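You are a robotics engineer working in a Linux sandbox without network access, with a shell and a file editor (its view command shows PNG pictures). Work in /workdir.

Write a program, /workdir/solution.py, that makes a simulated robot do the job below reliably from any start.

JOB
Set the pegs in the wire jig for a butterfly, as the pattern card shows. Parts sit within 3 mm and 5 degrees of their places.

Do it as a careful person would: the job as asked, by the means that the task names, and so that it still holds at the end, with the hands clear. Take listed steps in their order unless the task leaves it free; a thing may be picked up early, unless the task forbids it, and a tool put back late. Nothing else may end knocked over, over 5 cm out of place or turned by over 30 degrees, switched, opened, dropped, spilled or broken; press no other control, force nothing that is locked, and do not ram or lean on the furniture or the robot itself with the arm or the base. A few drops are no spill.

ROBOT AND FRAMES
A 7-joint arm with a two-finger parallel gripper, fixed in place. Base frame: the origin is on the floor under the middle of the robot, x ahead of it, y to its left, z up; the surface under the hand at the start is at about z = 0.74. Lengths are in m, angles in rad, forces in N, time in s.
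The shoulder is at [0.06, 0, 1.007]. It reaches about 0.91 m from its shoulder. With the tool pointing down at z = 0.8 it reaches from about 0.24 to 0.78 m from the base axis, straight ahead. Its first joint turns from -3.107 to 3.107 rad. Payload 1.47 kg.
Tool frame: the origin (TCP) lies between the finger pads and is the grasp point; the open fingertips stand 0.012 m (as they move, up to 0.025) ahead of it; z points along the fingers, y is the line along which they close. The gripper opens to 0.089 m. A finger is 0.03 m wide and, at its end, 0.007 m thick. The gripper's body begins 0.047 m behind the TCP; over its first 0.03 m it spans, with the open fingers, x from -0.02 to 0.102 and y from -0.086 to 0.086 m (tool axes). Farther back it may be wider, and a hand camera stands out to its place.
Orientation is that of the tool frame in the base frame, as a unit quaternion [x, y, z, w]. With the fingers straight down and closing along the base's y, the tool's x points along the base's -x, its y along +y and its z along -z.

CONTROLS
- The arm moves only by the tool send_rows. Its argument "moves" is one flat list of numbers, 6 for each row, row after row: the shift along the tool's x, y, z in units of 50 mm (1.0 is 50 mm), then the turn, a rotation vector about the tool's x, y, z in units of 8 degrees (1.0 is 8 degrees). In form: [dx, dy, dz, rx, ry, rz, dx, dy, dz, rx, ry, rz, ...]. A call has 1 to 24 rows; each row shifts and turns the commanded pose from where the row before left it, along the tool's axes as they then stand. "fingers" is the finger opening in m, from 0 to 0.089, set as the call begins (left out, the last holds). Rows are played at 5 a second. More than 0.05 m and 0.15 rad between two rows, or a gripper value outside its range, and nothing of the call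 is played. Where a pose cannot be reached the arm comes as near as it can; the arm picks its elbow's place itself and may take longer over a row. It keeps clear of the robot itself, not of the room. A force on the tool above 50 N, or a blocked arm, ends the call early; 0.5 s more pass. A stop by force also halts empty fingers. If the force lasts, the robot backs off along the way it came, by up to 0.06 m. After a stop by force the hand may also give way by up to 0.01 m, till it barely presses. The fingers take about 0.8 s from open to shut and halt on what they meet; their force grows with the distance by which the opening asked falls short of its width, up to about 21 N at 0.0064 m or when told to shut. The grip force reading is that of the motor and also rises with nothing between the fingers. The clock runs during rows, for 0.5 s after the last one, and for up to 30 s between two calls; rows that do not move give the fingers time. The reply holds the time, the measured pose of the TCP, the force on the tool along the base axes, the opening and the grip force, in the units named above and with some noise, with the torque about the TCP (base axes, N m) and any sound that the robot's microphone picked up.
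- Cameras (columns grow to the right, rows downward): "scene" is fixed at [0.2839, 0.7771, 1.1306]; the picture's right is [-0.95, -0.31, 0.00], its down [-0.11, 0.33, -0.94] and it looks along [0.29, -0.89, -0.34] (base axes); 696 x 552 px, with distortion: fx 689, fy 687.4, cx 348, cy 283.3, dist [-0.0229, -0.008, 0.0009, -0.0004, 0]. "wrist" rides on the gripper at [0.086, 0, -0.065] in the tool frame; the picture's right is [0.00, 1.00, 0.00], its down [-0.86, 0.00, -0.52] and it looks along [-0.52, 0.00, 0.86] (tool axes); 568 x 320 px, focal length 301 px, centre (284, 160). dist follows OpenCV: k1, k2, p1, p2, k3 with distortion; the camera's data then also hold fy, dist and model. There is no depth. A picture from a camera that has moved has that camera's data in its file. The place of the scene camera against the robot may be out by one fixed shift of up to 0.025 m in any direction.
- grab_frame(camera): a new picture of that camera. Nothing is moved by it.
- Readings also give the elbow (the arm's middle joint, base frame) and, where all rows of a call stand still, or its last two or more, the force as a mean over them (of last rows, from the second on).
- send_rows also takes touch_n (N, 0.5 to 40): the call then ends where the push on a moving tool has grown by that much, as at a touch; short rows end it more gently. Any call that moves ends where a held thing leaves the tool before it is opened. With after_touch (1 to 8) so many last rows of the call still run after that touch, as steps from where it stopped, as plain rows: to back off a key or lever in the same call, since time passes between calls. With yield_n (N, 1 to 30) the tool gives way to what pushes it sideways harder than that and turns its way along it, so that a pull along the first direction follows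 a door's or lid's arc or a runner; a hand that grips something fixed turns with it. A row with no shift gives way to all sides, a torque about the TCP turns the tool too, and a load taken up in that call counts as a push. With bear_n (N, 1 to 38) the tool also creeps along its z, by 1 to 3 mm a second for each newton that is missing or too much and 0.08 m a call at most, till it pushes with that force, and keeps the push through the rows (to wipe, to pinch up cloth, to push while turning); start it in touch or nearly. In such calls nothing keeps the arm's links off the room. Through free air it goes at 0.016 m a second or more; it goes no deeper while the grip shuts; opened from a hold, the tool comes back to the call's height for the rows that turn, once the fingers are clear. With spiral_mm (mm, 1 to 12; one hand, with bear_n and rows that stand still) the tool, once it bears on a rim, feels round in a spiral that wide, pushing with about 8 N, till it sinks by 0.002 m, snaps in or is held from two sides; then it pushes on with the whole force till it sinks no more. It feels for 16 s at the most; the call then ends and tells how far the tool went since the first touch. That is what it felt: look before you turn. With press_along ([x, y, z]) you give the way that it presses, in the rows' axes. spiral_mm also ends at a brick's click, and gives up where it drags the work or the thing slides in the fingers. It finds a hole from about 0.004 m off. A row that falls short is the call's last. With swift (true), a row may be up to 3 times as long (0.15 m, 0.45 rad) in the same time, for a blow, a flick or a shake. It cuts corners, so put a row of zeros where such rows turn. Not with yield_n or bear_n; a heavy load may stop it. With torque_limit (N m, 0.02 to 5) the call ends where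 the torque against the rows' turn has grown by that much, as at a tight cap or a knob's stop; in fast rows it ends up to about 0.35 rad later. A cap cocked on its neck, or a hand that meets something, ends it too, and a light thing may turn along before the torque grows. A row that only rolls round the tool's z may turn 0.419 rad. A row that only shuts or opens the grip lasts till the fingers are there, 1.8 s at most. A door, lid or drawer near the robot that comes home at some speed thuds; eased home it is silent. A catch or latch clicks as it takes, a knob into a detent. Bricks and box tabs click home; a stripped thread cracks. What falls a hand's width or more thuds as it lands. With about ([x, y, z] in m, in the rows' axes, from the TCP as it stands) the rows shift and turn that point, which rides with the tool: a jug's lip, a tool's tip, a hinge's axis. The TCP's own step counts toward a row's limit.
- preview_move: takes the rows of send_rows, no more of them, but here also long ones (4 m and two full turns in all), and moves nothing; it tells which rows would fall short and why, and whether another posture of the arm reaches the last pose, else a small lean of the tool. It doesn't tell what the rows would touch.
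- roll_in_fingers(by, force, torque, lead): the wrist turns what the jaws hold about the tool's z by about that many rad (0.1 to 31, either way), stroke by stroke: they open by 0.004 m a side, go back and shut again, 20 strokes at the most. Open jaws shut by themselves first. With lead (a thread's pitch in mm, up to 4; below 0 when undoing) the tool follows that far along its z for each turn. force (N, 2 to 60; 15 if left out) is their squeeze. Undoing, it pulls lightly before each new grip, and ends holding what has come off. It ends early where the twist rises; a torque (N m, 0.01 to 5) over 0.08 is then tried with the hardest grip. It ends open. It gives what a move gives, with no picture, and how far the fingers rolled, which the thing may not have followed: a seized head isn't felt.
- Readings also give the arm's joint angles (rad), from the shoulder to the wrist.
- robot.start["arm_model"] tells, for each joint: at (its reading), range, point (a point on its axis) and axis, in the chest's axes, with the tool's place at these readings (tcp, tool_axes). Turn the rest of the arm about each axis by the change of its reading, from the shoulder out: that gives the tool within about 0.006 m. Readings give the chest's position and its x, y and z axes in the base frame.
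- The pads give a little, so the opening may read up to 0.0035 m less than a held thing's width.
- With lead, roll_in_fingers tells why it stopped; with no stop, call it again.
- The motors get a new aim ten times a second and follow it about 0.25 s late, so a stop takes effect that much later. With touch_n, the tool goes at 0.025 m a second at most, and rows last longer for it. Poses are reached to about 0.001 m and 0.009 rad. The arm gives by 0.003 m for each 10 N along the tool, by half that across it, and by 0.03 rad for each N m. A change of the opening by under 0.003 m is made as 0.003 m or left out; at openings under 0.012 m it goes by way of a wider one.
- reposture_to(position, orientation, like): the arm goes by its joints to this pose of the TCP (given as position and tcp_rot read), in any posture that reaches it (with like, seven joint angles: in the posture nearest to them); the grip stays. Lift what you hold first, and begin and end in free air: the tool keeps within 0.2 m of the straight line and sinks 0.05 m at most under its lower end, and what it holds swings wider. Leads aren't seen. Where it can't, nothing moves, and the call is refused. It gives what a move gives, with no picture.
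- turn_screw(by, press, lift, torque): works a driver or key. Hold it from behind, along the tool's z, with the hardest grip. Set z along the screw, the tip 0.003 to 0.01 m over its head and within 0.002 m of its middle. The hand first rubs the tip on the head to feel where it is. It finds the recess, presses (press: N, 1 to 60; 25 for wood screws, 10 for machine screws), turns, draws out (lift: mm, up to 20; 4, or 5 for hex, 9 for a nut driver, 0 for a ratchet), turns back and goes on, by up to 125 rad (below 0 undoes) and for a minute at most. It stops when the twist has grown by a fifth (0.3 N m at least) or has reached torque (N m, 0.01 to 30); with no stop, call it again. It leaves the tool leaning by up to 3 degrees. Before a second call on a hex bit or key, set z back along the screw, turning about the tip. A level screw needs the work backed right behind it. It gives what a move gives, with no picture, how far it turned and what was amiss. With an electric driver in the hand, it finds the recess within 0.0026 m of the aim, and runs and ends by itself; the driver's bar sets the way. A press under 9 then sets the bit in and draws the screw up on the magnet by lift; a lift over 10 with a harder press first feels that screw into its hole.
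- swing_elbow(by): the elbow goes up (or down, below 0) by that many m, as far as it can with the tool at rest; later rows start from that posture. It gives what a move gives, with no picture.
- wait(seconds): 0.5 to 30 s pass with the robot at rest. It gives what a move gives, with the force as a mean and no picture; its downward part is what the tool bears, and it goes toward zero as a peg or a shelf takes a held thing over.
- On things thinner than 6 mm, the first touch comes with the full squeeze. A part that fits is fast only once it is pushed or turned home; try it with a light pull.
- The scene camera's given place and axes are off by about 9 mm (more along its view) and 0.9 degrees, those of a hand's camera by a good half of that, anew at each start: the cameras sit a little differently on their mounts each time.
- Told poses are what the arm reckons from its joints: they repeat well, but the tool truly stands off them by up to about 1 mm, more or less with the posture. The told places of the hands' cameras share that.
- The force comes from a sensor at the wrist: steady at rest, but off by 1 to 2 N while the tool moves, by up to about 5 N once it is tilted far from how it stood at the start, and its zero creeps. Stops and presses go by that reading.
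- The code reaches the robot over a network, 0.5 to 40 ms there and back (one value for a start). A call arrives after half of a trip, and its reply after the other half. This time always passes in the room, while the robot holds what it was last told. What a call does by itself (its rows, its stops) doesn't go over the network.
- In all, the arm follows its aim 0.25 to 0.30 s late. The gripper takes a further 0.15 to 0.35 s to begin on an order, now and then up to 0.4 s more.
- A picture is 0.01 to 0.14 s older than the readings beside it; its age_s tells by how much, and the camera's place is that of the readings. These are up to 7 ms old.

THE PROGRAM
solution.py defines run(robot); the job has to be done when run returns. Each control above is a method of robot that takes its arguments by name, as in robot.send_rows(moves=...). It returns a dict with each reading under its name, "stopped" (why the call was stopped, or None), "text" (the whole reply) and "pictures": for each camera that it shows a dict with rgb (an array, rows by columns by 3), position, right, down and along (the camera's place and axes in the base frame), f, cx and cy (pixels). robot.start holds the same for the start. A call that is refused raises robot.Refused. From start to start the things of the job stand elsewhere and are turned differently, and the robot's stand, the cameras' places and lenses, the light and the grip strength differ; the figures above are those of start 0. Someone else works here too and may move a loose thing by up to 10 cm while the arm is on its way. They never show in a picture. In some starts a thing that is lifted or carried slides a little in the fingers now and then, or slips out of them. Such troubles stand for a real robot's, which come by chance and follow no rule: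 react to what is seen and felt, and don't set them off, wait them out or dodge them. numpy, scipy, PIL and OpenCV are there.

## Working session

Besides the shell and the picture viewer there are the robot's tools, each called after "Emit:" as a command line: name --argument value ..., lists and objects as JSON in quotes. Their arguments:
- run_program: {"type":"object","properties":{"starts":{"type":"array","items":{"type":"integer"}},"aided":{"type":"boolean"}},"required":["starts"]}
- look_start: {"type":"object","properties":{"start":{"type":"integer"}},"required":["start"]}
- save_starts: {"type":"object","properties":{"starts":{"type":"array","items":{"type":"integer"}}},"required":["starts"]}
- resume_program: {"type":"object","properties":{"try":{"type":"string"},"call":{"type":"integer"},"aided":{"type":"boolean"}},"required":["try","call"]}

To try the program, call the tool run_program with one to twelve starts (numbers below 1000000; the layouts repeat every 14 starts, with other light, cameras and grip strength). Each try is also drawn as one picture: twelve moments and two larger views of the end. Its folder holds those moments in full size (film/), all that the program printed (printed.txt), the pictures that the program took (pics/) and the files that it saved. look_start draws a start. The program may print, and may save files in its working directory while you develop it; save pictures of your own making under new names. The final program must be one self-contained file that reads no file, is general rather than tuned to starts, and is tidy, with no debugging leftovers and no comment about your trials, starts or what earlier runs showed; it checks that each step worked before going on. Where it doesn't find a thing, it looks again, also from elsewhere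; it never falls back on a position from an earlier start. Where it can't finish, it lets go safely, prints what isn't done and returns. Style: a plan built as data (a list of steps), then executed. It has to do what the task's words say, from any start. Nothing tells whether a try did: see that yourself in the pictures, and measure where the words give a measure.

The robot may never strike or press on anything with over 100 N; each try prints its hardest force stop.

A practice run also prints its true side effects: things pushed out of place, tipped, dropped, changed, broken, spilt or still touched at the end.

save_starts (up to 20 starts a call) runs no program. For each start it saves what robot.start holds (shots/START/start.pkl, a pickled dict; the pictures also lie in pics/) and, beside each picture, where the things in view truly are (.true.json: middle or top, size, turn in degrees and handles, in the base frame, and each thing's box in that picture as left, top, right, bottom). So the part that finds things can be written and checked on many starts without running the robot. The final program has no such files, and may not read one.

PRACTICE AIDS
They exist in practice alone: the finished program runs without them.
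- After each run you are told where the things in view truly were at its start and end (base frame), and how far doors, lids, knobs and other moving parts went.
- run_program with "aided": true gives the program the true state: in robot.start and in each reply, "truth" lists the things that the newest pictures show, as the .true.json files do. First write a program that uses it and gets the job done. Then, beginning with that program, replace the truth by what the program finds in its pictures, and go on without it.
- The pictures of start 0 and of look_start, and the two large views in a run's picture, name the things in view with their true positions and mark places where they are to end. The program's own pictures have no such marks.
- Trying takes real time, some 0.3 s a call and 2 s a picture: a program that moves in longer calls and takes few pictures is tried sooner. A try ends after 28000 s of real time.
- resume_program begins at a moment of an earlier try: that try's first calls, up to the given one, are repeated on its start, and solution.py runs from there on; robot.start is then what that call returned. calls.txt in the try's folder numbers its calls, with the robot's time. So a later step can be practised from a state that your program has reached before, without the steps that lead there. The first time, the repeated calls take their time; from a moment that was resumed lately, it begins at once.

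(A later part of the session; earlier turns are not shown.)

View /workdir/v/a.png

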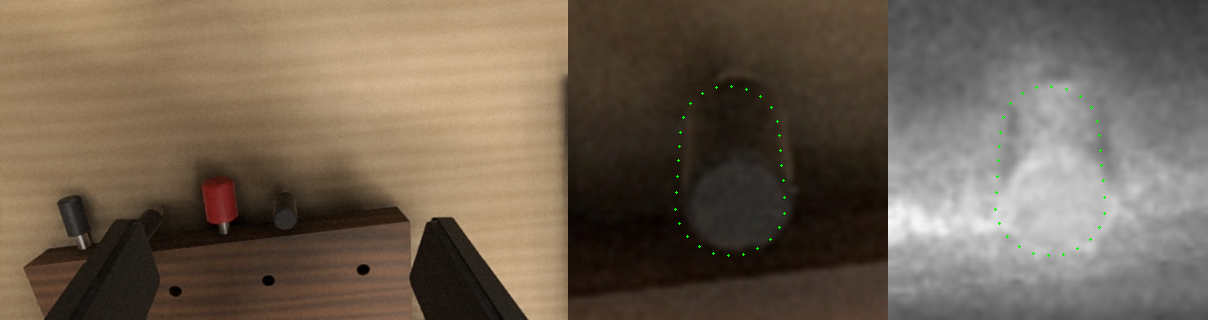

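```bash
cd /workdir && grep -n "warmth" src/*.py && grep -n "0\.3" src/g_job.py && wc -l src/*.py
```

```text
src/b_view.py:35:        self.warmth = red - blue
src/b_view.py:36:        hues = {"red": np.minimum(red - 2 * green + blue - 0.3, self.warmth),
src/b_view.py:38:                "blue": -self.warmth - 0.2}
src/b_view.py:41:        darkness, tint = -(red + green + blue) / 3, np.max([self.warmth, -2 * self.warmth, 0.4 * self.glare], axis=0)
src/b_view.py:44:                      "blue": 0.5 * darkness - 1.5 * np.clip(self.warmth, -0.3, 0.6),
src/b_view.py:210:    inside, border = (sample(view.warmth, view.project(points[view.shows(points)])) for points in (middles, rim))
8:                (0.08, 0.05, 0, 0.40, 15, 40), (-0.12, 0, 0, 0.36, -15, 20)]
17:    (0.03, side * 0.26, 0, 0.25, 180, 25), (0, side * 0.31, 0, 0.26, -side * 90, 25))]
18:WIDER_VIEWS = [(x, y, 0, 0.28, yaw, pitch) for x in (-0.17, 0.13) for y in (-0.38, -0.14, 0.14, 0.38)
214:        if table.in_sight(view, peg.head_points()).mean() > 0.5 and agreement(seen, [view], table.in_sight) < 0.3:
  241 src/a_base.py
  259 src/b_view.py
  166 src/c_things.py
  283 src/d_find.py
   54 src/dev_collect.py
   35 src/dev_kin.py
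   81 src/e_arm.py
  250 src/f_plan.py
  420 src/g_job.py
 1789 total
```

```bash
cd /workdir && cat src/g_job.py
```

```text
# ---------------------------------------------------------------- the job

FIRST_LOOK = np.array([0.60, 0.03, TABLE_Z + JIG_SIZE[2]])
VIEW_YAWS, VIEW_LEANS = np.reshape(np.meshgrid(np.arange(-180, 180, 15), np.arange(-60, 41, 10)), (2, -1)) * DEG

# Views as (x, y, z of the target from the jig's middle, distance, heading in degrees, degrees from straight down).
SEARCH_VIEWS = [(0, 0, 0, 0.42, -15, 30), (0, 0.15, 0, 0.42, -15, 30), (0, -0.15, 0, 0.42, -15, 30),
                (0.08, 0.05, 0, 0.40, 15, 40), (-0.12, 0, 0, 0.36, -15, 20)]
CARD_VIEWS = [(0.22, y, z, distance, -15, 66)
              for distance, z in ((0.47, 0.11), (0.55, 0.14)) for y in (0.04, 0.14, -0.08)]
CALIBRATION_VIEWS = [(0, 0, 0, 0.26, -15, 30), (0, 0, 0, 0.19, -15, 55), (0, 0, 0, 0.20, -90, 20),
                     (0, 0, 0, 0.17, -135, 30), (0, 0, 0, 0.21, 180, -15), (0, 0, 0, 0.20, 180, 10),
                     (0, 0, 0, 0.21, 90, 30), (0, 0, 0, 0.17, 30, 30)]
JIG_VIEWS = [(0, 0, 0, 0.27, 180, 0), (-0.03, 0, 0, 0.25, -15, 30), (0, 0, 0, 0.24, 90, 30), (0, 0, 0, 0.24, -90, 30)]
BLOCK_VIEWS = [view for side in (1, -1) for view in (
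    (0, side * 0.26, 0, 0.28, -15, 30), (0, side * 0.23, 0, 0.26, side * 90, 25), (0, side * 0.27, 0, 0.28, 180, 0),
    (0.03, side * 0.26, 0, 0.25, 180, 25), (0, side * 0.31, 0, 0.26, -side * 90, 25))]
WIDER_VIEWS = [(x, y, 0, 0.28, yaw, pitch) for x in (-0.17, 0.13) for y in (-0.38, -0.14, 0.14, 0.38)
               for yaw, pitch in ((180, 0), (-90 * np.sign(y), 25))]

MOST_ROUNDS = 16
SEATED_DEPTH = 6.5 * MM
LONGEST_SLIDE = 9 * MM


@dataclass
class Step:
    """Set this peg in this hole."""
    peg: Peg
    hole: str


class Job:
    def __init__(self, robot):
        self.arm = Arm(robot)
        self.table = Table(middle=FIRST_LOOK)
        self.pattern = {}
        self.held = None
        self.calibrated = False
        self.view_shift = np.zeros(3)

    # ------------------------------------------------------------ getting about

    def rise(self):
        self.arm.move(aloft(self.arm.aim, self.arm.opening, self.held, self.table))

    def travel(self, pose):
        """Go through free air to a pose in free air; where there is no way, first draw back towards the open."""
        arm = self.arm
        if not in_free_air([arm.aim], arm.opening, self.held, self.table, 4 * MM)[0]:
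            self.rise()
        goal = pose, arm.kinematics.solve([pose])[0][0]
        for _ in range(10):
            stop = next_stop(arm.kinematics, (arm.aim, arm.joints), goal, arm.opening, self.held, self.table)
            back = arm.aim.shifted(0.04 * unit(self.table.middle + [-0.15, 0, 0.25] - arm.aim.p))
            if stopped := arm.swing(*stop) if stop else arm.move(back):
                raise Trouble(f"the arm was stopped on its way ({stopped})")
            if stop is goal:
                return
        raise Trouble("there is no free way for the arm")

    def look(self, target, distance, cost):
        """A picture of the target from that far. cost(rays, yaws) rates the ways of looking at it."""
        arm, mount = self.arm, self.arm.calibration.mount
        axes = np.array([tool_axes(yaw, lean) for yaw, lean in zip(VIEW_YAWS, VIEW_LEANS)])
        rays = axes @ mount.R @ unit(np.array([0, -0.12, 1]))
        places = target - distance * rays - axes @ mount.p
        for some in np.array_split(np.argsort(cost(rays, VIEW_YAWS)), 6):
            poses = [aloft(Pose(places[i], axes[i]), arm.opening, self.held, self.table) for i in some]
            usable = arm.kinematics.solve(poses)[1] & in_free_air(poses, arm.opening, self.held, self.table, 1 * MM)
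            if usable.any():
                self.travel(poses[usable.argmax()])
                return arm.picture()
        raise Trouble("the camera can't be brought to look there")

    def look_from(self, origin, x, y, z, distance, yaw, pitch):
        """A picture that is as near to that view as the arm can manage."""
        wanted = heading(yaw * DEG) * np.sin(pitch * DEG) - UP * np.cos(pitch * DEG)

        def cost(rays, yaws):
            return np.linalg.norm(rays - wanted, axis=1) + 0.12 * np.abs(wrap(yaws - yaw * DEG))
        return self.look(origin + [x, y, z], distance, cost)

    # ------------------------------------------------------------ finding things

    def search_jig(self, stretch):
        """Look for the jig from high up. Returns the picture that shows it."""
        for spec in SEARCH_VIEWS:
            view = self.look_from(self.table.middle + self.view_shift, *spec)
            pose = find_jig(view, self.table.z + JIG_SIZE[2], stretch)
            if pose:
                self.table.jig = jig_at(fit_holes(view, pose, GRID * PITCH, HOLE_RADIUS)[0])
                return view
        raise Trouble("the jig wasn't found")

    def search_card(self):
        """Find the card and read it till two readings agree. Returns the last picture."""
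        readings = []
        for spec in CARD_VIEWS:
            view = self.look_from(self.table.middle + self.view_shift, *spec)
            if found := read_card(view, self.table.middle + [0.24, 0, 0.11]):
                self.table.card, pattern = found
                if pattern and pattern in readings:
                    self.pattern = pattern
                    return view
                readings.append(pattern)
        raise Trouble("the pattern card couldn't be read")

    def get_bearings(self):
        """Find the jig and the card, and calibrate the camera on the jig's holes."""
        table, calibration = self.table, self.arm.calibration
        self.arm.fingers(FULL_OPENING)
        self.search_jig(0.15)
        table.middle = table.jig.pose.p.copy()
        card_view = self.search_card()
        sightings = []
        for spec in CALIBRATION_VIEWS:
            view = self.look_from(table.jig.pose.p, *spec)
            pose = find_jig(view, table.jig.pose.p[2], 0.15, table.jig.pose)
            if pose:
                pose, agreeing = fit_holes(view, pose, GRID * PITCH, HOLE_RADIUS, free_tilt=True)
                if agreeing >= 15 and (not sightings or same_plate(pose, table.jig.pose, 0.02)):
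                    sightings.append((view, pose))
                    calibration.correction, pose = solve_hand_eye(sightings, pose)
                    table.jig = jig_at(pose)
        if len(sightings) < 5:
            raise Trouble("the camera couldn't be calibrated on the jig")
        calibration.cast = colour_cast([view for view, _ in sightings], table.jig.pose, PITCH)
        table.z, table.middle = table.jig.pose.p[2] - JIG_SIZE[2], table.jig.pose.p.copy()
        table.card.pose = card_view.told @ calibration.correction @ card_view.camera.inverse() @ table.card.pose
        self.calibrated = True

    def track_jig(self, view):
        """Follow the jig in a picture. Returns whether it was there."""
        table = self.table
        pose, agreeing = fit_holes(view, table.jig.pose, GRID * PITCH, HOLE_RADIUS, free_tilt=True)
        needed = max(8, view.shows(table.jig.hole_points()).sum() / 4)
        if agreeing < needed or not same_plate(pose, table.jig.pose, 4 * MM):
            return False
        table.jig = jig_at(level_pose(*pose.p, pose.yaw))
        return True

    def check_jig(self):
        """Find the jig and see which pegs of the pattern stand in it. Returns the pictures."""
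        table = self.table
        view = self.look_from(table.jig.pose.p, *JIG_VIEWS[0])
        pose = find_jig(view, table.z + JIG_SIZE[2], 0.02, table.jig.pose)
        if pose:
            table.jig = jig_at(pose)
        else:
            view = self.search_jig(0.02)
        views = [self.look_from(table.jig.pose.p, *spec) for spec in JIG_VIEWS[1:]] + [view]
        if not any(self.track_jig(view) for view in views):
            raise Trouble("the jig has moved")
        table.seated = {hole: colour for hole, colour in self.pattern.items()
                        if is_seated(table.seat(hole, colour), views, table)}
        return views

    def missing(self):
        """The colours of which too few pegs are known; one that has given trouble may be a mistake and is left out."""
        table = self.table
        sure = [peg.colour for peg in table.loose if not table.failures_near(peg.middle)]
        return list(Counter(self.pattern.values()) - Counter(table.seated.values()) - Counter(sure))

    def survey(self):
        """Look over the table till all the pegs that the pattern needs are accounted for."""
        table = self.table
        self.arm.fingers(FULL_OPENING)
        table.loose, views = [], self.check_jig()
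        for specs in (BLOCK_VIEWS, WIDER_VIEWS):
            if self.missing():
                views += [self.look_from(table.middle + self.view_shift, *spec) for spec in specs]
                table.blocks = find_blocks(views, table)
                table.loose += find_pegs(views, table, HEAD_RADIUS)
        table.loose += find_pegs(views, table, self.missing(), keen=True)

    def inspect(self, peg):
        """Look closely at a loose peg from two sides, and put right what is known of it."""
        table, views = self.table, []

        def cost(rays, yaws):
            eyes = peg.middle - 0.15 * rays
            hidden = np.array([max(box.hides(eye, peg.surface()).mean() for box in table.boxes) for eye in eyes])
            apart = [np.linalg.norm(rays - unit(peg.middle - view.camera.p), axis=1) for view in views]
            alike = sum(np.maximum(0.85 - gap, 0) for gap in apart)
            turning = np.abs(wrap(yaws - self.arm.aim.yaw - np.pi))
            return 3 * (hidden + np.abs(rays[:, 2] + np.cos(36 * DEG)) + alike) + 0.05 * turning
        for _ in range(2):
            views.append(self.look(peg.middle, 0.15, cost))
        seen, score = fit_resting(peg.colour, peg.middle, views, table)
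        if score < 0.8:
            farther, its_score = fit_resting(peg.colour, peg.middle, views, table, 24 * MM)
            if its_score > score + 0.05 and not any(map(farther.overlaps, table.without([peg]).pegs)):
                seen, score = farther, its_score
        if score < 0.42:
            table.failed.append(level_pose(*peg.middle, 0))
            raise Trouble(f"a {peg.colour} peg isn't where it was")
        peg.middle, peg.axis = seen.middle, seen.axis

    # ------------------------------------------------------------ handling pegs

    def check_hold(self):
        """Make sure that the fingers stand as wide as the peg that they took; one held by its ends may turn in them."""
        widest = grip_width(self.held)
        narrowest = widest if by_its_sides(self.held) else min(2 * self.held.radius, HEAD_LENGTH)
        if not narrowest - 3 * MM < self.arm.opening < widest + 2 * MM:
            raise Trouble(f"the {self.held.colour} peg isn't rightly between the fingers")

    def pick(self, peg, carry):
        arm, table = self.arm, self.table
        self.travel(aloft(drawn_back(carry.pick), FULL_OPENING, None, table))
        view = arm.picture()
        seen = fit_outline(peg, [view], table.in_sight, np.eye(6, 3) * [1.5 * MM, 1.5 * MM, 0.4 * MM])
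        if table.in_sight(view, peg.head_points()).mean() > 0.5 and agreement(seen, [view], table.in_sight) < 0.3:
            raise Trouble(f"the {peg.colour} peg has moved")
        goal = carry.pick.shifted(seen.middle - peg.middle)
        arm.fingers(carry.opening)
        if arm.move(drawn_back(goal), touch_n=4) or arm.move(goal, touch_n=2.5):
            if arm.pose.p[2] > goal.p[2] + 2.5 * MM:
                raise Trouble(f"the fingers met something on the way to the {peg.colour} peg")
            arm.move(arm.aim.shifted(0.7 * MM * UP))
        arm.fingers(0)
        x, _, z = arm.pose.inward(seen.middle)
        self.held = replace(carry.held, middle=np.array([x, carry.held.middle[1], z]))
        try:
            self.check_hold()
        except Trouble:
            self.let_go(carry.opening)
            raise
        table.forget(peg)
        self.rise()
        self.check_hold()

    def let_go(self, opening=None):
        self.held = None
        self.arm.fingers(opening or self.arm.opening + GRIP_PLAY)
        self.arm.move(drawn_back(self.arm.aim))
        self.rise()
        self.arm.fingers(FULL_OPENING)

    def hover(self, goal, carry):
        """Carry the peg to above its goal and see how it sits in the fingers. Returns the picture from there."""
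        self.travel(aloft(tool_pose(goal, self.held, carry.place.R), self.arm.opening, self.held, self.table))
        view = self.arm.picture()
        self.check_hold()
        if by_its_sides(self.held):
            self.held = fit_held(self.held, view)
        return view

    def lower(self, goal, carry, depth):
        """Bring the peg down till it touches, slowly from where it may first meet a top that far over its goal."""
        arm, table = self.arm, self.table
        pose = tool_pose(goal, self.held, carry.place.R)
        if arm.move(aloft(pose, arm.opening, self.held, table)):
            raise Trouble(f"the arm was stopped with the {goal.colour} peg")
        if not arm.move(pose.shifted((depth + LONGEST_SLIDE) * UP), touch_n=3):
            arm.move(pose.shifted(-3 * MM * UP), step=2 * MM, touch_n=2.5)
        self.check_hold()
        if arm.pose.p[2] > pose.p[2] + depth + LONGEST_SLIDE:
            raise Trouble(f"something is in the way of the {goal.colour} peg")

    def held_height(self):
        """The height of the held peg's lowest point."""
        return self.held.carried(self.arm.pose).surface()[:, 2].min()

    def set_down(self, peg, carry):
        """Put the held peg on the bare table."""
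        self.hover(carry.goal, carry)
        self.lower(carry.goal, carry, 0)
        placed = self.held.carried(self.arm.pose)
        peg.middle, peg.axis = placed.middle, placed.axis
        self.table.loose.append(peg)
        self.let_go()

    def pin_depth(self):
        self.check_hold()
        return self.table.jig.pose.p[2] - self.held_height()

    def aim_at(self, hole, carry):
        """Hover over a hole, and make sure of the jig's place."""
        table = self.table
        if not self.track_jig(self.hover(table.seat(hole, self.held.colour), carry)):
            above = self.arm.aim
            if not any(self.track_jig(self.look_from(table.jig.pose.p, *spec)) for spec in JIG_VIEWS[:2]):
                raise Trouble("the jig has moved")
            self.travel(above)

    def insert(self, hole, carry):
        """Lower the pin into the hole; if it lands on the rim, press, and then feel round for the hole.

        A peg can slide along the pads. An early touch tells how far down it has gone, and further tries aim aside.
        """
        arm, table, colour = self.arm, self.table, self.held.colour
        along_pads = unit(np.cross(carry.place.R[:, 1], UP))
        for aside in (0, 3 * MM, -3 * MM):
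            self.aim_at(hole, carry)
            seat = table.seat(hole, colour)
            self.lower(replace(seat, middle=seat.middle + aside * along_pads), carry, PIN_LENGTH)
            if self.pin_depth() < -1.5 * MM:
                self.held = replace(self.held, middle=self.held.middle - self.pin_depth() * self.held.axis)
            if self.pin_depth() < SEATED_DEPTH and not aside:
                arm.press(12)
            if self.pin_depth() < SEATED_DEPTH:
                arm.press(2, spiral_mm=5 if aside else 4)
            if self.pin_depth() >= SEATED_DEPTH:
                break
        else:
            raise Trouble(f"the {colour} peg didn't go into {hole}")
        self.let_go()
        view = arm.picture()
        self.track_jig(view)
        if not is_seated(table.seat(hole, colour), [view], table):
            raise Trouble(f"the {colour} peg isn't seen to stand in {hole}")
        table.seated[hole] = colour

    def holding(self):
        """Whether a peg is still between the fingers, once they have come to rest."""
        self.arm.rest()
        if self.arm.opening < PIN_RADIUS:
            self.held = None
        return self.held is not None

    def go_over_free_spot(self):
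        """Carry the peg, turned as it is, to above a spot where it can go down on the bare table."""
        arm, table = self.arm, self.table
        self.rise()
        middle = arm.aim.outward(self.held.middle)
        lowest = arm.aim.outward(body_points(arm.opening, self.held))[:, 2].min()
        high = [arm.aim.shifted((spot - middle) * [1, 1, 0]) for spot in free_spots(table, middle)]
        low = [pose.shifted((table.z - lowest) * UP) for pose in high]
        room = clearance(low, arm.opening + GRIP_PLAY, table, table.boxes, table.pegs)
        usable = arm.kinematics.solve(low)[1] & (room > 3 * MM)
        if usable.any():
            self.travel(high[usable.argmax()])

    def put_aside(self):
        """Free the hand and lift it clear: what it holds goes down gently, on the bare table if that can be done."""
        arm, table = self.arm, self.table
        for _ in range(3):
            with suppress(Trouble):
                if self.holding():
                    self.go_over_free_spot()
            if not self.holding():
                arm.move(drawn_back(arm.aim))
                return self.rise()
            arm.move(arm.aim.shifted((table.z - 10 * MM - self.held_height()) * UP), touch_n=2.5)
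            if self.held_height() < table.z + LONGEST_SLIDE:
                break
            table.failed.append(arm.pose)
        self.let_go()

    # ------------------------------------------------------------ the plan

    def make_plan(self):
        """A step for each empty hole that there is a peg for, from the middle of the jig outward.

        Pegs that are in the way on the jig come first, then standing ones, and last those that have given trouble.
        """
        table, plan = self.table, []
        holes = [hole for hole in self.pattern if hole not in table.seated]
        holes.sort(key=lambda hole: (np.hypot(*GRID[HOLE_NAMES.index(hole)]), hole))

        def order(peg):
            return table.failures_near(peg.middle), table.jig.distance(peg.middle) > 0.03, peg.tilt
        for peg in sorted(table.loose, key=order):
            own = [hole for hole in holes if self.pattern[hole] == peg.colour]
            if own:
                plan.append(Step(peg, own[0]))
                holes.remove(own[0])
        return plan

    def carry_out(self, peg, carry, hole=None):
        """Take a peg and put it in that hole, or else on the table. A pose counts as failed till it has worked."""
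        failed = self.table.failed
        failed.append(carry.pick)
        self.pick(peg, carry)
        failed[-1] = carry.place
        if hole:
            self.insert(hole, carry)
        else:
            self.set_down(peg, carry)
        failed.pop()

    def do(self, step):
        """Bring a peg into its hole, by way of the bare table if one grip can't do it."""
        table, peg = self.table, step.peg
        for _ in range(7):
            self.inspect(peg)
            task = self.arm.kinematics, peg, table.seat(step.hole, peg.colour), table
            if carry := plan_step(*task):
                if table.height(carry.goal.middle) > table.z:
                    return self.carry_out(peg, carry, step.hole)
                self.carry_out(peg, carry)
            elif clearing := plan_clearing(*task):
                self.carry_out(*clearing)
            else:
                break
        table.failed.append(level_pose(*peg.middle, 0))
        raise Trouble(f"there is no way to bring the {peg.colour} peg to {step.hole}")


def run(robot):
    """Survey, plan and act till a survey finds the whole pattern in the jig. Each round looks from new places."""
    job = Job(robot)
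    for number in range(MOST_ROUNDS):
        job.view_shift = min(0.015 * number, 0.06) * heading(2.4 * number)
        try:
            if not job.calibrated:
                job.get_bearings()
            job.survey()
            if job.table.seated == job.pattern:
                print("All pegs stand in the jig as the card shows.")
                return
            for step in job.make_plan():
                job.do(step)
        except (Trouble, robot.Refused, ValueError) as trouble:
            print(f"Looking again: {trouble}.")
            job.put_aside()
    left = [f"{colour} in {hole}" for hole, colour in job.pattern.items() if hole not in job.table.seated]
    print("Not done:", ", ".join(left) or ("the last check" if job.pattern else "the whole pattern") + ".")
```

```bash
cd /workdir && sed -i 's/np.clip(self.warmth, -0.3, 0.6)/np.clip(self.warmth, -0.6, 0.6)/' src/b_view.py && sed -i 's/agreement(seen, \[view\], table.in_sight) < 0.3:/agreement(seen, [view], table.in_sight) < 0.2:/' src/g_job.py && python3 build.py && python3 build.py x && python3 t_lint.py solution.py; wc solution.py; cat src/a_base.py src/b_view.py
```

```text
unused def run
[]
 1712  9956 81748 solution.py
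"""Set the pegs in the wire jig as the pattern card shows.

All lengths are in metres and all angles in radians, in the robot's base frame unless said otherwise.
"""
import copy
import time
from collections import Counter
from contextlib import suppress
from dataclasses import dataclass, field, replace

import cv2
import numpy as np
from scipy import ndimage
from scipy.linalg import block_diag
from scipy.optimize import least_squares
from scipy.spatial import cKDTree
from scipy.spatial.transform import Rotation

MM = 0.001
DEG = np.pi / 180
UP = np.array([0.0, 0.0, 1.0])
TOOL_DOWN = np.diag([-1.0, 1.0, -1.0])

TABLE_Z = 0.74
HEAD_RADIUS = {"yellow": 18 * MM, "blue": 12.5 * MM, "red": 8 * MM, "black": 5.5 * MM}
HEAD_LENGTH = 20 * MM
CHAMFER = 1 * MM
PIN_LENGTH = 10 * MM
PIN_RADIUS = 3 * MM

COLUMNS = "ABCDEFGHJ"
ROWS = 7
PITCH = 22 * MM
HOLE_RADIUS = 3.75 * MM
JIG_SIZE = np.array([230, 186, 16]) * MM
GRID = np.array([(i - 4, j - 3) for j in range(ROWS) for i in range(len(COLUMNS))], float)
HOLE_NAMES = [f"{column}{j + 1}" for j in range(ROWS) for column in COLUMNS]

BLOCK_SIZE = np.array([200, 110, 18]) * MM
BLOCK_HOLES = np.array([(-75, -30), (-25, -30), (25, -30), (75, -30), (-60, 28), (0, 28), (60, 28)]) * MM

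FULL_OPENING = 0.089
WORK_WIDTH = 0.52


class Trouble(Exception):
    """A step did not work out."""


# ---------------------------------------------------------------- geometry

def unit(v):
    return v / np.maximum(np.linalg.norm(v, axis=-1, keepdims=True), 1e-12)


def turn(vector):
    return Rotation.from_rotvec(vector).as_matrix()


def turn_vector(matrix):
    return Rotation.from_matrix(matrix).as_rotvec()


def heading(angle):
    return np.array([np.cos(angle), np.sin(angle), 0.0])


def wrap(angle):
    return (angle + np.pi) % (2 * np.pi) - np.pi


def angle_between(a, b):
    return np.arccos(np.clip(np.dot(a, b), -1, 1))


def across(axis):
    """Two unit vectors at right angles to an axis and to each other; the first is level."""
    side = np.cross(UP, axis)
    side = unit(side) if np.linalg.norm(side) > 1e-6 else np.array([0.0, 1.0, 0.0])
    return side, np.cross(axis, side)


@dataclass
class Pose:
    p: np.ndarray
    R: np.ndarray

    def __matmul__(self, other):
        return Pose(self.p + self.R @ other.p, self.R @ other.R)

    def inverse(self):
        return Pose(-self.R.T @ self.p, self.R.T)

    def outward(self, points):
        """Points of this frame in the frame around it."""
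        return points @ self.R.T + self.p

    def inward(self, points):
        """Points of the frame around it in this frame."""
        return (points - self.p) @ self.R

    def shifted(self, by):
        return Pose(self.p + by, self.R)

    @property
    def yaw(self):
        return np.arctan2(self.R[1, 0], self.R[0, 0])


def level_pose(x, y, z, yaw):
    return Pose(np.array([x, y, z], float), turn(UP * yaw))


def nudge(six):
    """The pose given by a shift and a rotation vector."""
    return Pose(np.asarray(six[:3], float), turn(six[3:6]))


HALF_TURN = level_pose(0, 0, 0, np.pi)


def tool_axes(yaw, lean=0.0):
    """Fingers down with the camera looking along yaw; a positive lean points them forward."""
    return turn(UP * yaw) @ turn([0, -lean, 0]) @ TOOL_DOWN


def box_corners(low, high):
    return np.array([(x, y, z) for x in (low[0], high[0]) for y in (low[1], high[1]) for z in (low[2], high[2])])


def box_distance(points, low, high):
    """Signed distance from a box that is square to the points' axes."""
    over = np.maximum(np.asarray(low) - points, points - np.asarray(high))
    return np.linalg.norm(np.maximum(over, 0), axis=-1) + np.minimum(over.max(axis=-1), 0)


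# ---------------------------------------------------------------- the hand and the arm

def fingertip(opening):
    """How far the fingertips stand ahead of the TCP; they swing on a linkage."""
    return np.sqrt(0.055 ** 2 - (opening / 2 - 0.009) ** 2) - 0.0295


def finger_boxes(opening):
    """Blade, root and linkage of both fingers as (low, high) corners in the tool frame."""
    tip, boxes = fingertip(opening), []
    for half_width, thickness, back, front in ((15, 7, 42, 0), (15, 16, 45, 7.5), (15, 27, 55, 42), (13, 43, 95, 52)):
        for side in (1, -1):
            y = sorted((side * opening / 2, side * (opening / 2 + thickness * MM)))
            boxes.append(((-half_width * MM, y[0], tip - back * MM), (half_width * MM, y[1], tip - front * MM)))
    return boxes


BODY_BOXES = [
    ((-0.022, -0.052, -0.080), (0.022, 0.052, -0.047)),
    ((-0.038, -0.052, -0.150), (0.038, 0.052, -0.080)),
    ((-0.053, -0.020, -0.115), (-0.020, 0.020, -0.072)),
    ((0.070, -0.016, -0.095), (0.106, 0.016, -0.054)),
    ((-0.042, -0.042, -0.290), (0.042, 0.042, -0.150)),
]


def hand_corners(opening):
    """The points of the hand that would meet a flat face first; the fingertips' corners are rounded."""
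    corners = np.vstack([box_corners(*box) for box in finger_boxes(opening) + BODY_BOXES])
    front = corners[:, 2] == corners[:, 2].max()
    return np.vstack([corners[~front], corners[front] - 2 * MM * UP, corners[front] * [13 / 15, 1, 1]])


class Kinematics:
    """Forward and inverse kinematics for many poses at once, with the elbow kept up."""

    def __init__(self, start):
        model, chest = start["arm_model"], np.array(start["chest position"])
        self.at = np.array(model["at"])
        self.limits = np.array(model["range"])
        self.points = np.array(model["point"]) + chest
        self.axes = unit(np.array(model["axis"]))
        self.tool = Pose(np.array(model["tcp"]) + chest, turn(turn_vector(np.array(model["tool_axes"]).T)))

    def forward(self, q):
        """TCP positions, tool axes, and each joint's point and axis, for rows of joint angles."""
        R, p, points, axes = np.tile(np.eye(3), (len(q), 1, 1)), np.zeros((len(q), 3)), [], []
        for i in range(7):
            points.append(R @ self.points[i] + p)
            axes.append(R @ self.axes[i])
            R = R @ turn(np.outer(q[:, i] - self.at[i], self.axes[i]))
            p = points[-1] - R @ self.points[i]
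        return R @ self.tool.p + p, R @ self.tool.R, np.stack(points, 1), np.stack(axes, 1)

    def solve(self, poses, near=None):
        """Joint angles for each pose, near the given ones or else in an easy posture, and whether they reach it."""
        p, R = np.array([pose.p for pose in poses]), np.array([pose.R for pose in poses])
        if near is not None:
            return self.descend(p, R, np.tile(near, (len(p), 1)))
        (bent, bent_ok), (raised, raised_ok) = (self.descend(p, R, self.guess(p, R, wrist)) for wrist in (0.9, -0.6))
        bent_ok, raised_ok = bent_ok & self.easy(bent), raised_ok & self.easy(raised)
        better = raised_ok & (~bent_ok | (np.abs(raised[:, 4]) < np.abs(bent[:, 4]) - 0.1))
        return np.where(better[:, None], raised, bent), bent_ok | raised_ok

    def guess(self, p, R, wrist):
        """Postures that face the poses, with the wrist bent by that much."""
        offset = p - self.points[0]
        q = np.tile([0.0, 0.35, 0.0, 1.9, 0.0, wrist, 0.0], (len(p), 1))
        q[:, 0] = np.arctan2(offset[:, 1], offset[:, 0])
        miss = Rotation.from_matrix(self.forward(q)[1].transpose(0, 2, 1) @ R).as_quat()
        q[:, 6] = 2 * np.arctan2(miss[:, 2], miss[:, 3])
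        return q

    def poses(self, q):
        return [Pose(p, R) for p, R in zip(*self.forward(q)[:2])]

    def path(self, start, end, count):
        """The tool's poses while the joints go straight from one posture to another, without the ends."""
        return self.poses(np.linspace(start, end, count + 2)[1:-1])

    def descend(self, p, R, q):
        """Damped least squares from the postures q."""
        for step in range(40):
            q[:, 6] = wrap(q[:, 6])
            now_p, now_R, points, axes = self.forward(q)
            error = np.hstack([p - now_p, 0.3 * turn_vector(R @ now_R.transpose(0, 2, 1))])
            J = np.concatenate([np.cross(axes, now_p[:, None] - points), 0.3 * axes], 2)
            inverse = J @ np.linalg.inv(J.transpose(0, 2, 1) @ J + (1e-3 if step < 10 else 2e-5) * np.eye(6))
            wish = np.zeros_like(q)
            if step < 32:
                wish[:, 2] = -0.5 * q[:, 2]
                if step >= 12:
                    wish[:, 6] = -4 * np.sign(q[:, 6]) * np.maximum(np.abs(q[:, 6]) - 2.7, 0)
            error_left = error - np.einsum("nj,njk->nk", wish, J)
            change = wish + np.einsum("njk,nk->nj", inverse, error_left)
            q += change * np.minimum(1, 0.35 / np.abs(change).max(axis=1, keepdims=True))
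        return q, self.within_limits(q) & (np.linalg.norm(error, axis=1) < 5e-4)

    def within_limits(self, q):
        return ((q > self.limits[:, 0] + 0.15) & (q < self.limits[:, 1] - 0.15)).all(axis=1)

    @staticmethod
    def easy(q):
        """Whether postures keep the elbow up and bent, and the wrist well away from its limits."""
        return (np.abs(q[:, 2]) < 0.8) & (q[:, 3] > 0.68) & (np.abs(q[:, 4]) < 2.2) & (np.abs(q[:, 6]) < 2.88)
# ---------------------------------------------------------------- pictures

def told_camera(picture):
    axes = np.array([picture["right"], picture["down"], picture["along"]]).T
    return Pose(np.array(picture["position"], float), turn(turn_vector(axes)))


@dataclass
class Calibration:
    """The camera's told place on the tool, its true place against the told one, and its colour cast."""
    mount: Pose
    correction: Pose = field(default_factory=lambda: nudge(np.zeros(6)))
    cast: np.ndarray = field(default_factory=lambda: np.zeros(3))


class View:
    """One picture of the wrist camera, with the pose that it was taken from."""

    def __init__(self, picture, opening, calibration):
        self.rgb = picture["rgb"].astype(np.float32)
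        self.focal = picture["f"]
        self.centre = np.array([picture["cx"], picture["cy"]]) - 0.5
        self.told = told_camera(picture)
        self.tool = self.told @ calibration.mount.inverse()
        self.camera = self.told @ calibration.correction
        self.fingers = self.cover([self.tool.outward(box_corners(*box)) for box in finger_boxes(opening)])
        self.free = 1 - cv2.dilate(self.fingers, np.ones((11, 11), np.uint8))
        self.shade = np.log(self.rgb.mean(axis=2) + 12)
        self.balance(calibration.cast)

    def balance(self, cast):
        """Work out how much each pixel looks like each kind of peg, with that colour cast taken off."""
        smooth = cv2.GaussianBlur(self.rgb, (0, 0), 0.6)
        red, green, blue = cv2.split(np.log(smooth + 12) - np.float32(cast))
        self.warmth = red - blue
        hues = {"red": np.minimum(red - 2 * green + blue - 0.3, self.warmth),
                "yellow": 2.1 * green - 1.1 * red - blue - 0.27,
                "blue": -self.warmth - 0.2}
        self.hues = {colour: np.clip(hue / 0.3 + 0.5, 0, 1) for colour, hue in hues.items()}
        self.glare = np.clip((smooth[..., 1] - 222) / 26, 0, 1)
        darkness, tint = -(red + green + blue) / 3, np.max([self.warmth, -2 * self.warmth, 0.4 * self.glare], axis=0)
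        self.looks = {"red": self.hues["red"] - 0.4 * self.glare,
                      "yellow": np.clip(hues["yellow"] / 0.3 + 0.5, 0, 1.8),
                      "blue": 0.5 * darkness - 1.5 * np.clip(self.warmth, -0.6, 0.6),
                      "black": darkness - 2 * np.minimum(tint, 0.6)}
        self.plain = np.float32(np.max(list(hues.values()), axis=0) < 0.25 * self.glare)

    def seen_from(self, frame):
        """The same picture with the camera's place given in another frame."""
        other = copy.copy(self)
        other.camera = frame.inverse() @ self.camera
        return other

    def project(self, points):
        local = self.camera.inward(points)
        return local[..., :2] / np.maximum(local[..., 2:], 1e-3) * self.focal + self.centre

    def rays(self, pixels):
        flat = (np.asarray(pixels, float) - self.centre) / self.focal
        return unit(np.concatenate([flat, np.ones_like(flat[..., :1])], axis=-1)) @ self.camera.R.T

    def at_height(self, pixels, z):
        rays = self.rays(pixels)
        return self.camera.p + rays * (z - self.camera.p[2]) / np.minimum(rays[..., 2:], -1e-3)

    def scale(self, point):
        """Pixels per metre at a point."""
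        return self.focal / np.maximum(self.camera.inward(point)[..., 2], 1e-3)

    def cover(self, solids):
        """A mask of the convex solids given by their corners."""
        mask = np.zeros(self.rgb.shape[:2], np.uint8)
        for corners in solids:
            corners = corners[self.camera.inward(corners)[:, 2] > 0.01]
            if len(corners) > 2:
                eighths = np.rint(self.project(corners) * 8).astype(np.int32)
                cv2.fillConvexPoly(mask, cv2.convexHull(eighths), 1, shift=3)
        return mask.astype(np.float32)

    def shows(self, points):
        """Whether points are in the picture and not behind the fingers."""
        return sample(self.free, self.project(points)) > 0.99


def sample(image, pixels):
    """The image at fractional pixels; zero outside it."""
    flat = np.asarray(pixels, np.float32).reshape(-1, 2)
    padded = np.resize(flat, (len(flat) // 512 + 1, 512, 2)) if len(flat) else np.zeros((1, 512, 2), np.float32)
    values = cv2.remap(image, padded, None, cv2.INTER_LINEAR).reshape(-1, *image.shape[2:])
    return values[:len(flat)].reshape(pixels.shape[:-1] + image.shape[2:])


def level_grid(view, z, step):
    """Points of the level plane at z around the middle of the picture, and their pixels."""
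    middle = view.at_height(view.centre, z)
    span = np.arange(-0.36, 0.36, step)
    plane = np.stack(np.broadcast_arrays(middle[0] + span[:, None], middle[1] + span, z), axis=-1)
    return plane, view.project(plane)


def disc(diameter):
    return cv2.getStructuringElement(cv2.MORPH_ELLIPSE, (diameter, diameter))


def dark_spots(view, z, radius, contrast):
    """Small dark spots of about that radius on the level plane at z."""
    plane, pixels = level_grid(view, z, radius / 3)
    shade = sample(view.shade, pixels)
    usable = ndimage.minimum_filter(sample(view.free, pixels), 9) > 0.99
    hollow = cv2.morphologyEx(cv2.GaussianBlur(shade, (0, 0), 0.8), cv2.MORPH_BLACKHAT, disc(11))
    hollow = cv2.GaussianBlur(hollow, (0, 0), 1.8)
    ring = np.zeros((15, 15), np.uint8)
    cv2.circle(ring, (7, 7), 7, 1)
    peaks = (hollow == ndimage.maximum_filter(hollow, 9)) & (hollow > contrast) & usable
    peaks &= (cv2.dilate(hollow, ring) < 0.7 * hollow) & (view.scale(plane) * radius > 1.2)
    return plane[peaks]


def match_pattern(view, spots, pattern, z, span, stretch):
    """Level poses at which a pattern of holes fits the spots, as (score, pose), the best first.

    A hole that has its spot counts for a pose, and one in plain view that has none counts against it.
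    Pairs of spots that lie span apart give the guesses; stretch is the share by which the height may be off.
    """
    tolerance = 3 * MM
    steps = pattern[:, None] - pattern
    firsts, seconds = np.nonzero(np.abs(np.linalg.norm(steps, axis=2) - span) < MM)
    pairs = spots[:, None, :2] - spots[:, :2]
    heads, tails = np.nonzero(np.triu(np.abs(np.linalg.norm(pairs, axis=2) - span) < 1.5 * MM + stretch * span))
    if not len(heads):
        return []
    some = np.linspace(0, len(heads) - 1, min(len(heads), 5000 // len(firsts))).astype(int)
    holes, marks = pattern @ [1, 1j], spots[:, :2] @ [1, 1j]
    spin = (marks[heads[some]] - marks[tails[some]])[:, None] / (holes[firsts] - holes[seconds])
    shift = (marks[heads[some], None] - spin * holes[firsts]).ravel()
    spin = spin.ravel()
    tree = cKDTree(spots[:, :2])
    for reach in (2 * tolerance, 2 * tolerance, tolerance, tolerance):
        placed = shift[:, None] + spin[:, None] * holes
        points = np.stack([placed.real, placed.imag, np.full(placed.shape, z)], axis=-1)
        gap, nearest = tree.query(points[..., :2], distance_upper_bound=reach)
        hit = np.isfinite(gap)
        share = hit / np.maximum(hit.sum(axis=1, keepdims=True), 1)
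        found = marks[np.where(hit, nearest, 0)]
        hole_mean, found_mean = share @ holes, (share * found).sum(axis=1)
        arms = holes - hole_mean[:, None]
        spin = (share * found * np.conj(arms)).sum(axis=1) / ((share * np.abs(arms) ** 2).sum(axis=1) + 1e-12) + 1e-12
        spin *= np.clip(np.abs(spin), 1 - stretch, 1 + stretch) / np.abs(spin)
        shift = found_mean - spin * hole_mean
    score = np.where(hit, 1 - 0.5 * (np.minimum(gap, reach) / reach) ** 2, -0.5 * view.shows(points)).sum(axis=1)
    apparent = np.c_[shift.real, shift.imag, np.full(len(shift), z)]
    centres = view.camera.p + (apparent - view.camera.p) / np.abs(spin)[:, None]
    return [(score[i], level_pose(*centres[i], np.angle(spin[i]))) for i in np.argsort(-score)[:200]]


def hole_pixels(view, holes, radius, reach):
    """Where the rims of level holes really lie in the picture, and how clear each of them is."""
    step = reach / 12
    spokes = np.array([heading(a) for a in np.arange(20) * 18 * DEG])
    radii = radius + np.arange(-19, 20) * step
    profile = sample(view.shade, view.project(holes[:, None, None] + spokes[:, None] * radii[:, None]))
    slope = ndimage.gaussian_filter1d(profile, 0.25 * MM / step, axis=2, order=1) * MM / step
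    edge = np.sqrt(np.maximum(slope, -0.5 * slope) + 0.01) * (radii > 0)
    shifts = np.array([(x, y, 0) for x in range(-12, 13) for y in range(-12, 13)], float)
    along = shifts @ spokes.T
    index = np.rint(along + 19).astype(int)
    score = edge[:, np.arange(20), index].mean(axis=2)
    weight = np.maximum(score - 0.9 * score.max(axis=1, keepdims=True), 0) + 1e-12
    centres = holes + weight @ shifts * step / weight.sum(axis=1, keepdims=True)
    clarity = score.max(axis=1) * view.shows(holes[:, None] + spokes * 1.5 * radius).all(axis=1)
    return view.project(centres), clarity


def fit_holes(view, pose, pattern, radius, usable=True, free_tilt=False):
    """The pose of a plate that fits the rims of its holes, and how many of them agree with it."""
    flat = np.c_[pattern, np.zeros(len(pattern))]
    stiffness = np.array([1, 1, 30, 30, 30, 1] if free_tilt else [1, 1, 3e3, 2e3, 2e3, 1], float)
    for reach in (3 * MM, 1.2 * MM):
        pixels, clarity = hole_pixels(view, pose.outward(flat), radius, reach)
        good = (clarity > 0.25) & usable
        if good.sum() < 3:
            return pose, 0

        def misses(six, base=pose):
            return view.project((base @ nudge(six)).outward(flat[good])) - pixels[good]
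        six = least_squares(lambda six: np.r_[misses(six).ravel(), six * stiffness], np.zeros(6),
                            loss="soft_l1", f_scale=0.3, x_scale=[MM] * 3 + [0.01] * 3).x
        agree = np.linalg.norm(misses(six), axis=1) < 0.9
        pose = pose @ nudge(six)
    return pose, int(agree.sum())


def ink(view, pose, y):
    """How much print there is along a line in the jig's long margin; None if that is out of view."""
    strip = np.stack(np.broadcast_arrays(np.arange(-95, 96)[:, None] * MM, y + np.arange(-5, 6) * MM, 0), axis=-1)
    points = pose.outward(strip)
    shown = view.shows(points).all(axis=1)
    if shown.sum() < 90:
        return None
    shade = sample(view.shade, view.project(points))
    return np.abs(shade - ndimage.median_filter(shade, (25, 1)))[shown].mean()


def off_plate(view, pose):
    """How many points just inside the jig's outline, at this pose, have another hue than its middle."""
    middles = pose.outward(np.c_[(GRID + 0.5) * PITCH, np.zeros(len(GRID))])
    x, y = JIG_SIZE[:2] / 2 - 5 * MM
    rim = pose.outward(np.array([point for t in np.linspace(-1, 1, 12)
                                 for point in ((t * x, y, 0), (t * x, -y, 0), (x, t * y, 0), (-x, t * y, 0))]))
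    inside, border = (sample(view.warmth, view.project(points[view.shows(points)])) for points in (middles, rim))
    return np.sum(np.abs(border - np.median(inside)) > 0.2) if len(inside) else len(rim)


def find_jig(view, z, stretch, before=None):
    """The pose of the jig's top, with x along the letters and y along the numbers, or None.

    The letters stand beside row 1 only, which tells the way round; if they can't be seen, the pose before does.
    """
    matches = match_pattern(view, dark_spots(view, z, HOLE_RADIUS, 0.07), GRID * PITCH, z, PITCH, stretch)
    distinct = []
    for score, pose in matches:
        if score > max(12, matches[0][0] - 12) and not any(same_plate(pose, other) for _, other in distinct):
            distinct.append((score - 0.7 * off_plate(view, pose), pose))
    if not distinct:
        return None
    best = max(score for score, _ in distinct)
    likely = [pose for score, pose in distinct if score > best - 3]
    if before is not None:
        known = [pose for pose in likely if same_plate(pose, before, 11 * MM + stretch * 0.02)]
        if known:
            return known[0] if np.cos(known[0].yaw - before.yaw) > 0 else known[0] @ HALF_TURN
    near, far = (ink(view, likely[0], side * (JIG_SIZE[1] / 2 - 8 * MM)) for side in (-1, 1))
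    if len(likely) > 1 or near is None or far is None or max(near, far) < 1.5 * min(near, far):
        return None
    return likely[0] if near > far else likely[0] @ HALF_TURN


def same_plate(a, b, within=8 * MM):
    return np.linalg.norm((a.p - b.p)[:2]) < within and abs(np.sin(a.yaw - b.yaw)) < 0.1


def solve_hand_eye(sightings, jig):
    """The camera's true pose against its told one, and the jig's pose, from (view, jig as seen) pairs."""
    def misses(x):
        correction, plate = nudge(x), level_pose(*x[6:])
        out = [x[:3] / (10 * MM), x[3:6] / DEG]
        for view, seen in sightings:
            now = view.told @ correction @ view.camera.inverse() @ seen
            out += [(now.p - plate.p) / (0.4 * MM), turn_vector(now.R @ plate.R.T) / (0.12 * DEG)]
        return np.concatenate(out)
    fit = least_squares(misses, np.r_[np.zeros(6), jig.p, jig.yaw], loss="soft_l1", f_scale=2, x_scale=MM)
    return nudge(fit.x), level_pose(*fit.x[6:])


def colour_cast(views, pose, pitch):
    """The camera's colour cast, from the grey between the nodes of the jig's or the card's lattice."""
    between = pose.outward(np.c_[(GRID + 0.5) * pitch, np.zeros(len(GRID))])
    colours = np.log(np.vstack([sample(view.rgb, view.project(between[view.shows(between)])) for view in views]) + 12)
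    return np.median(colours - colours.mean(axis=1, keepdims=True), axis=0)
```

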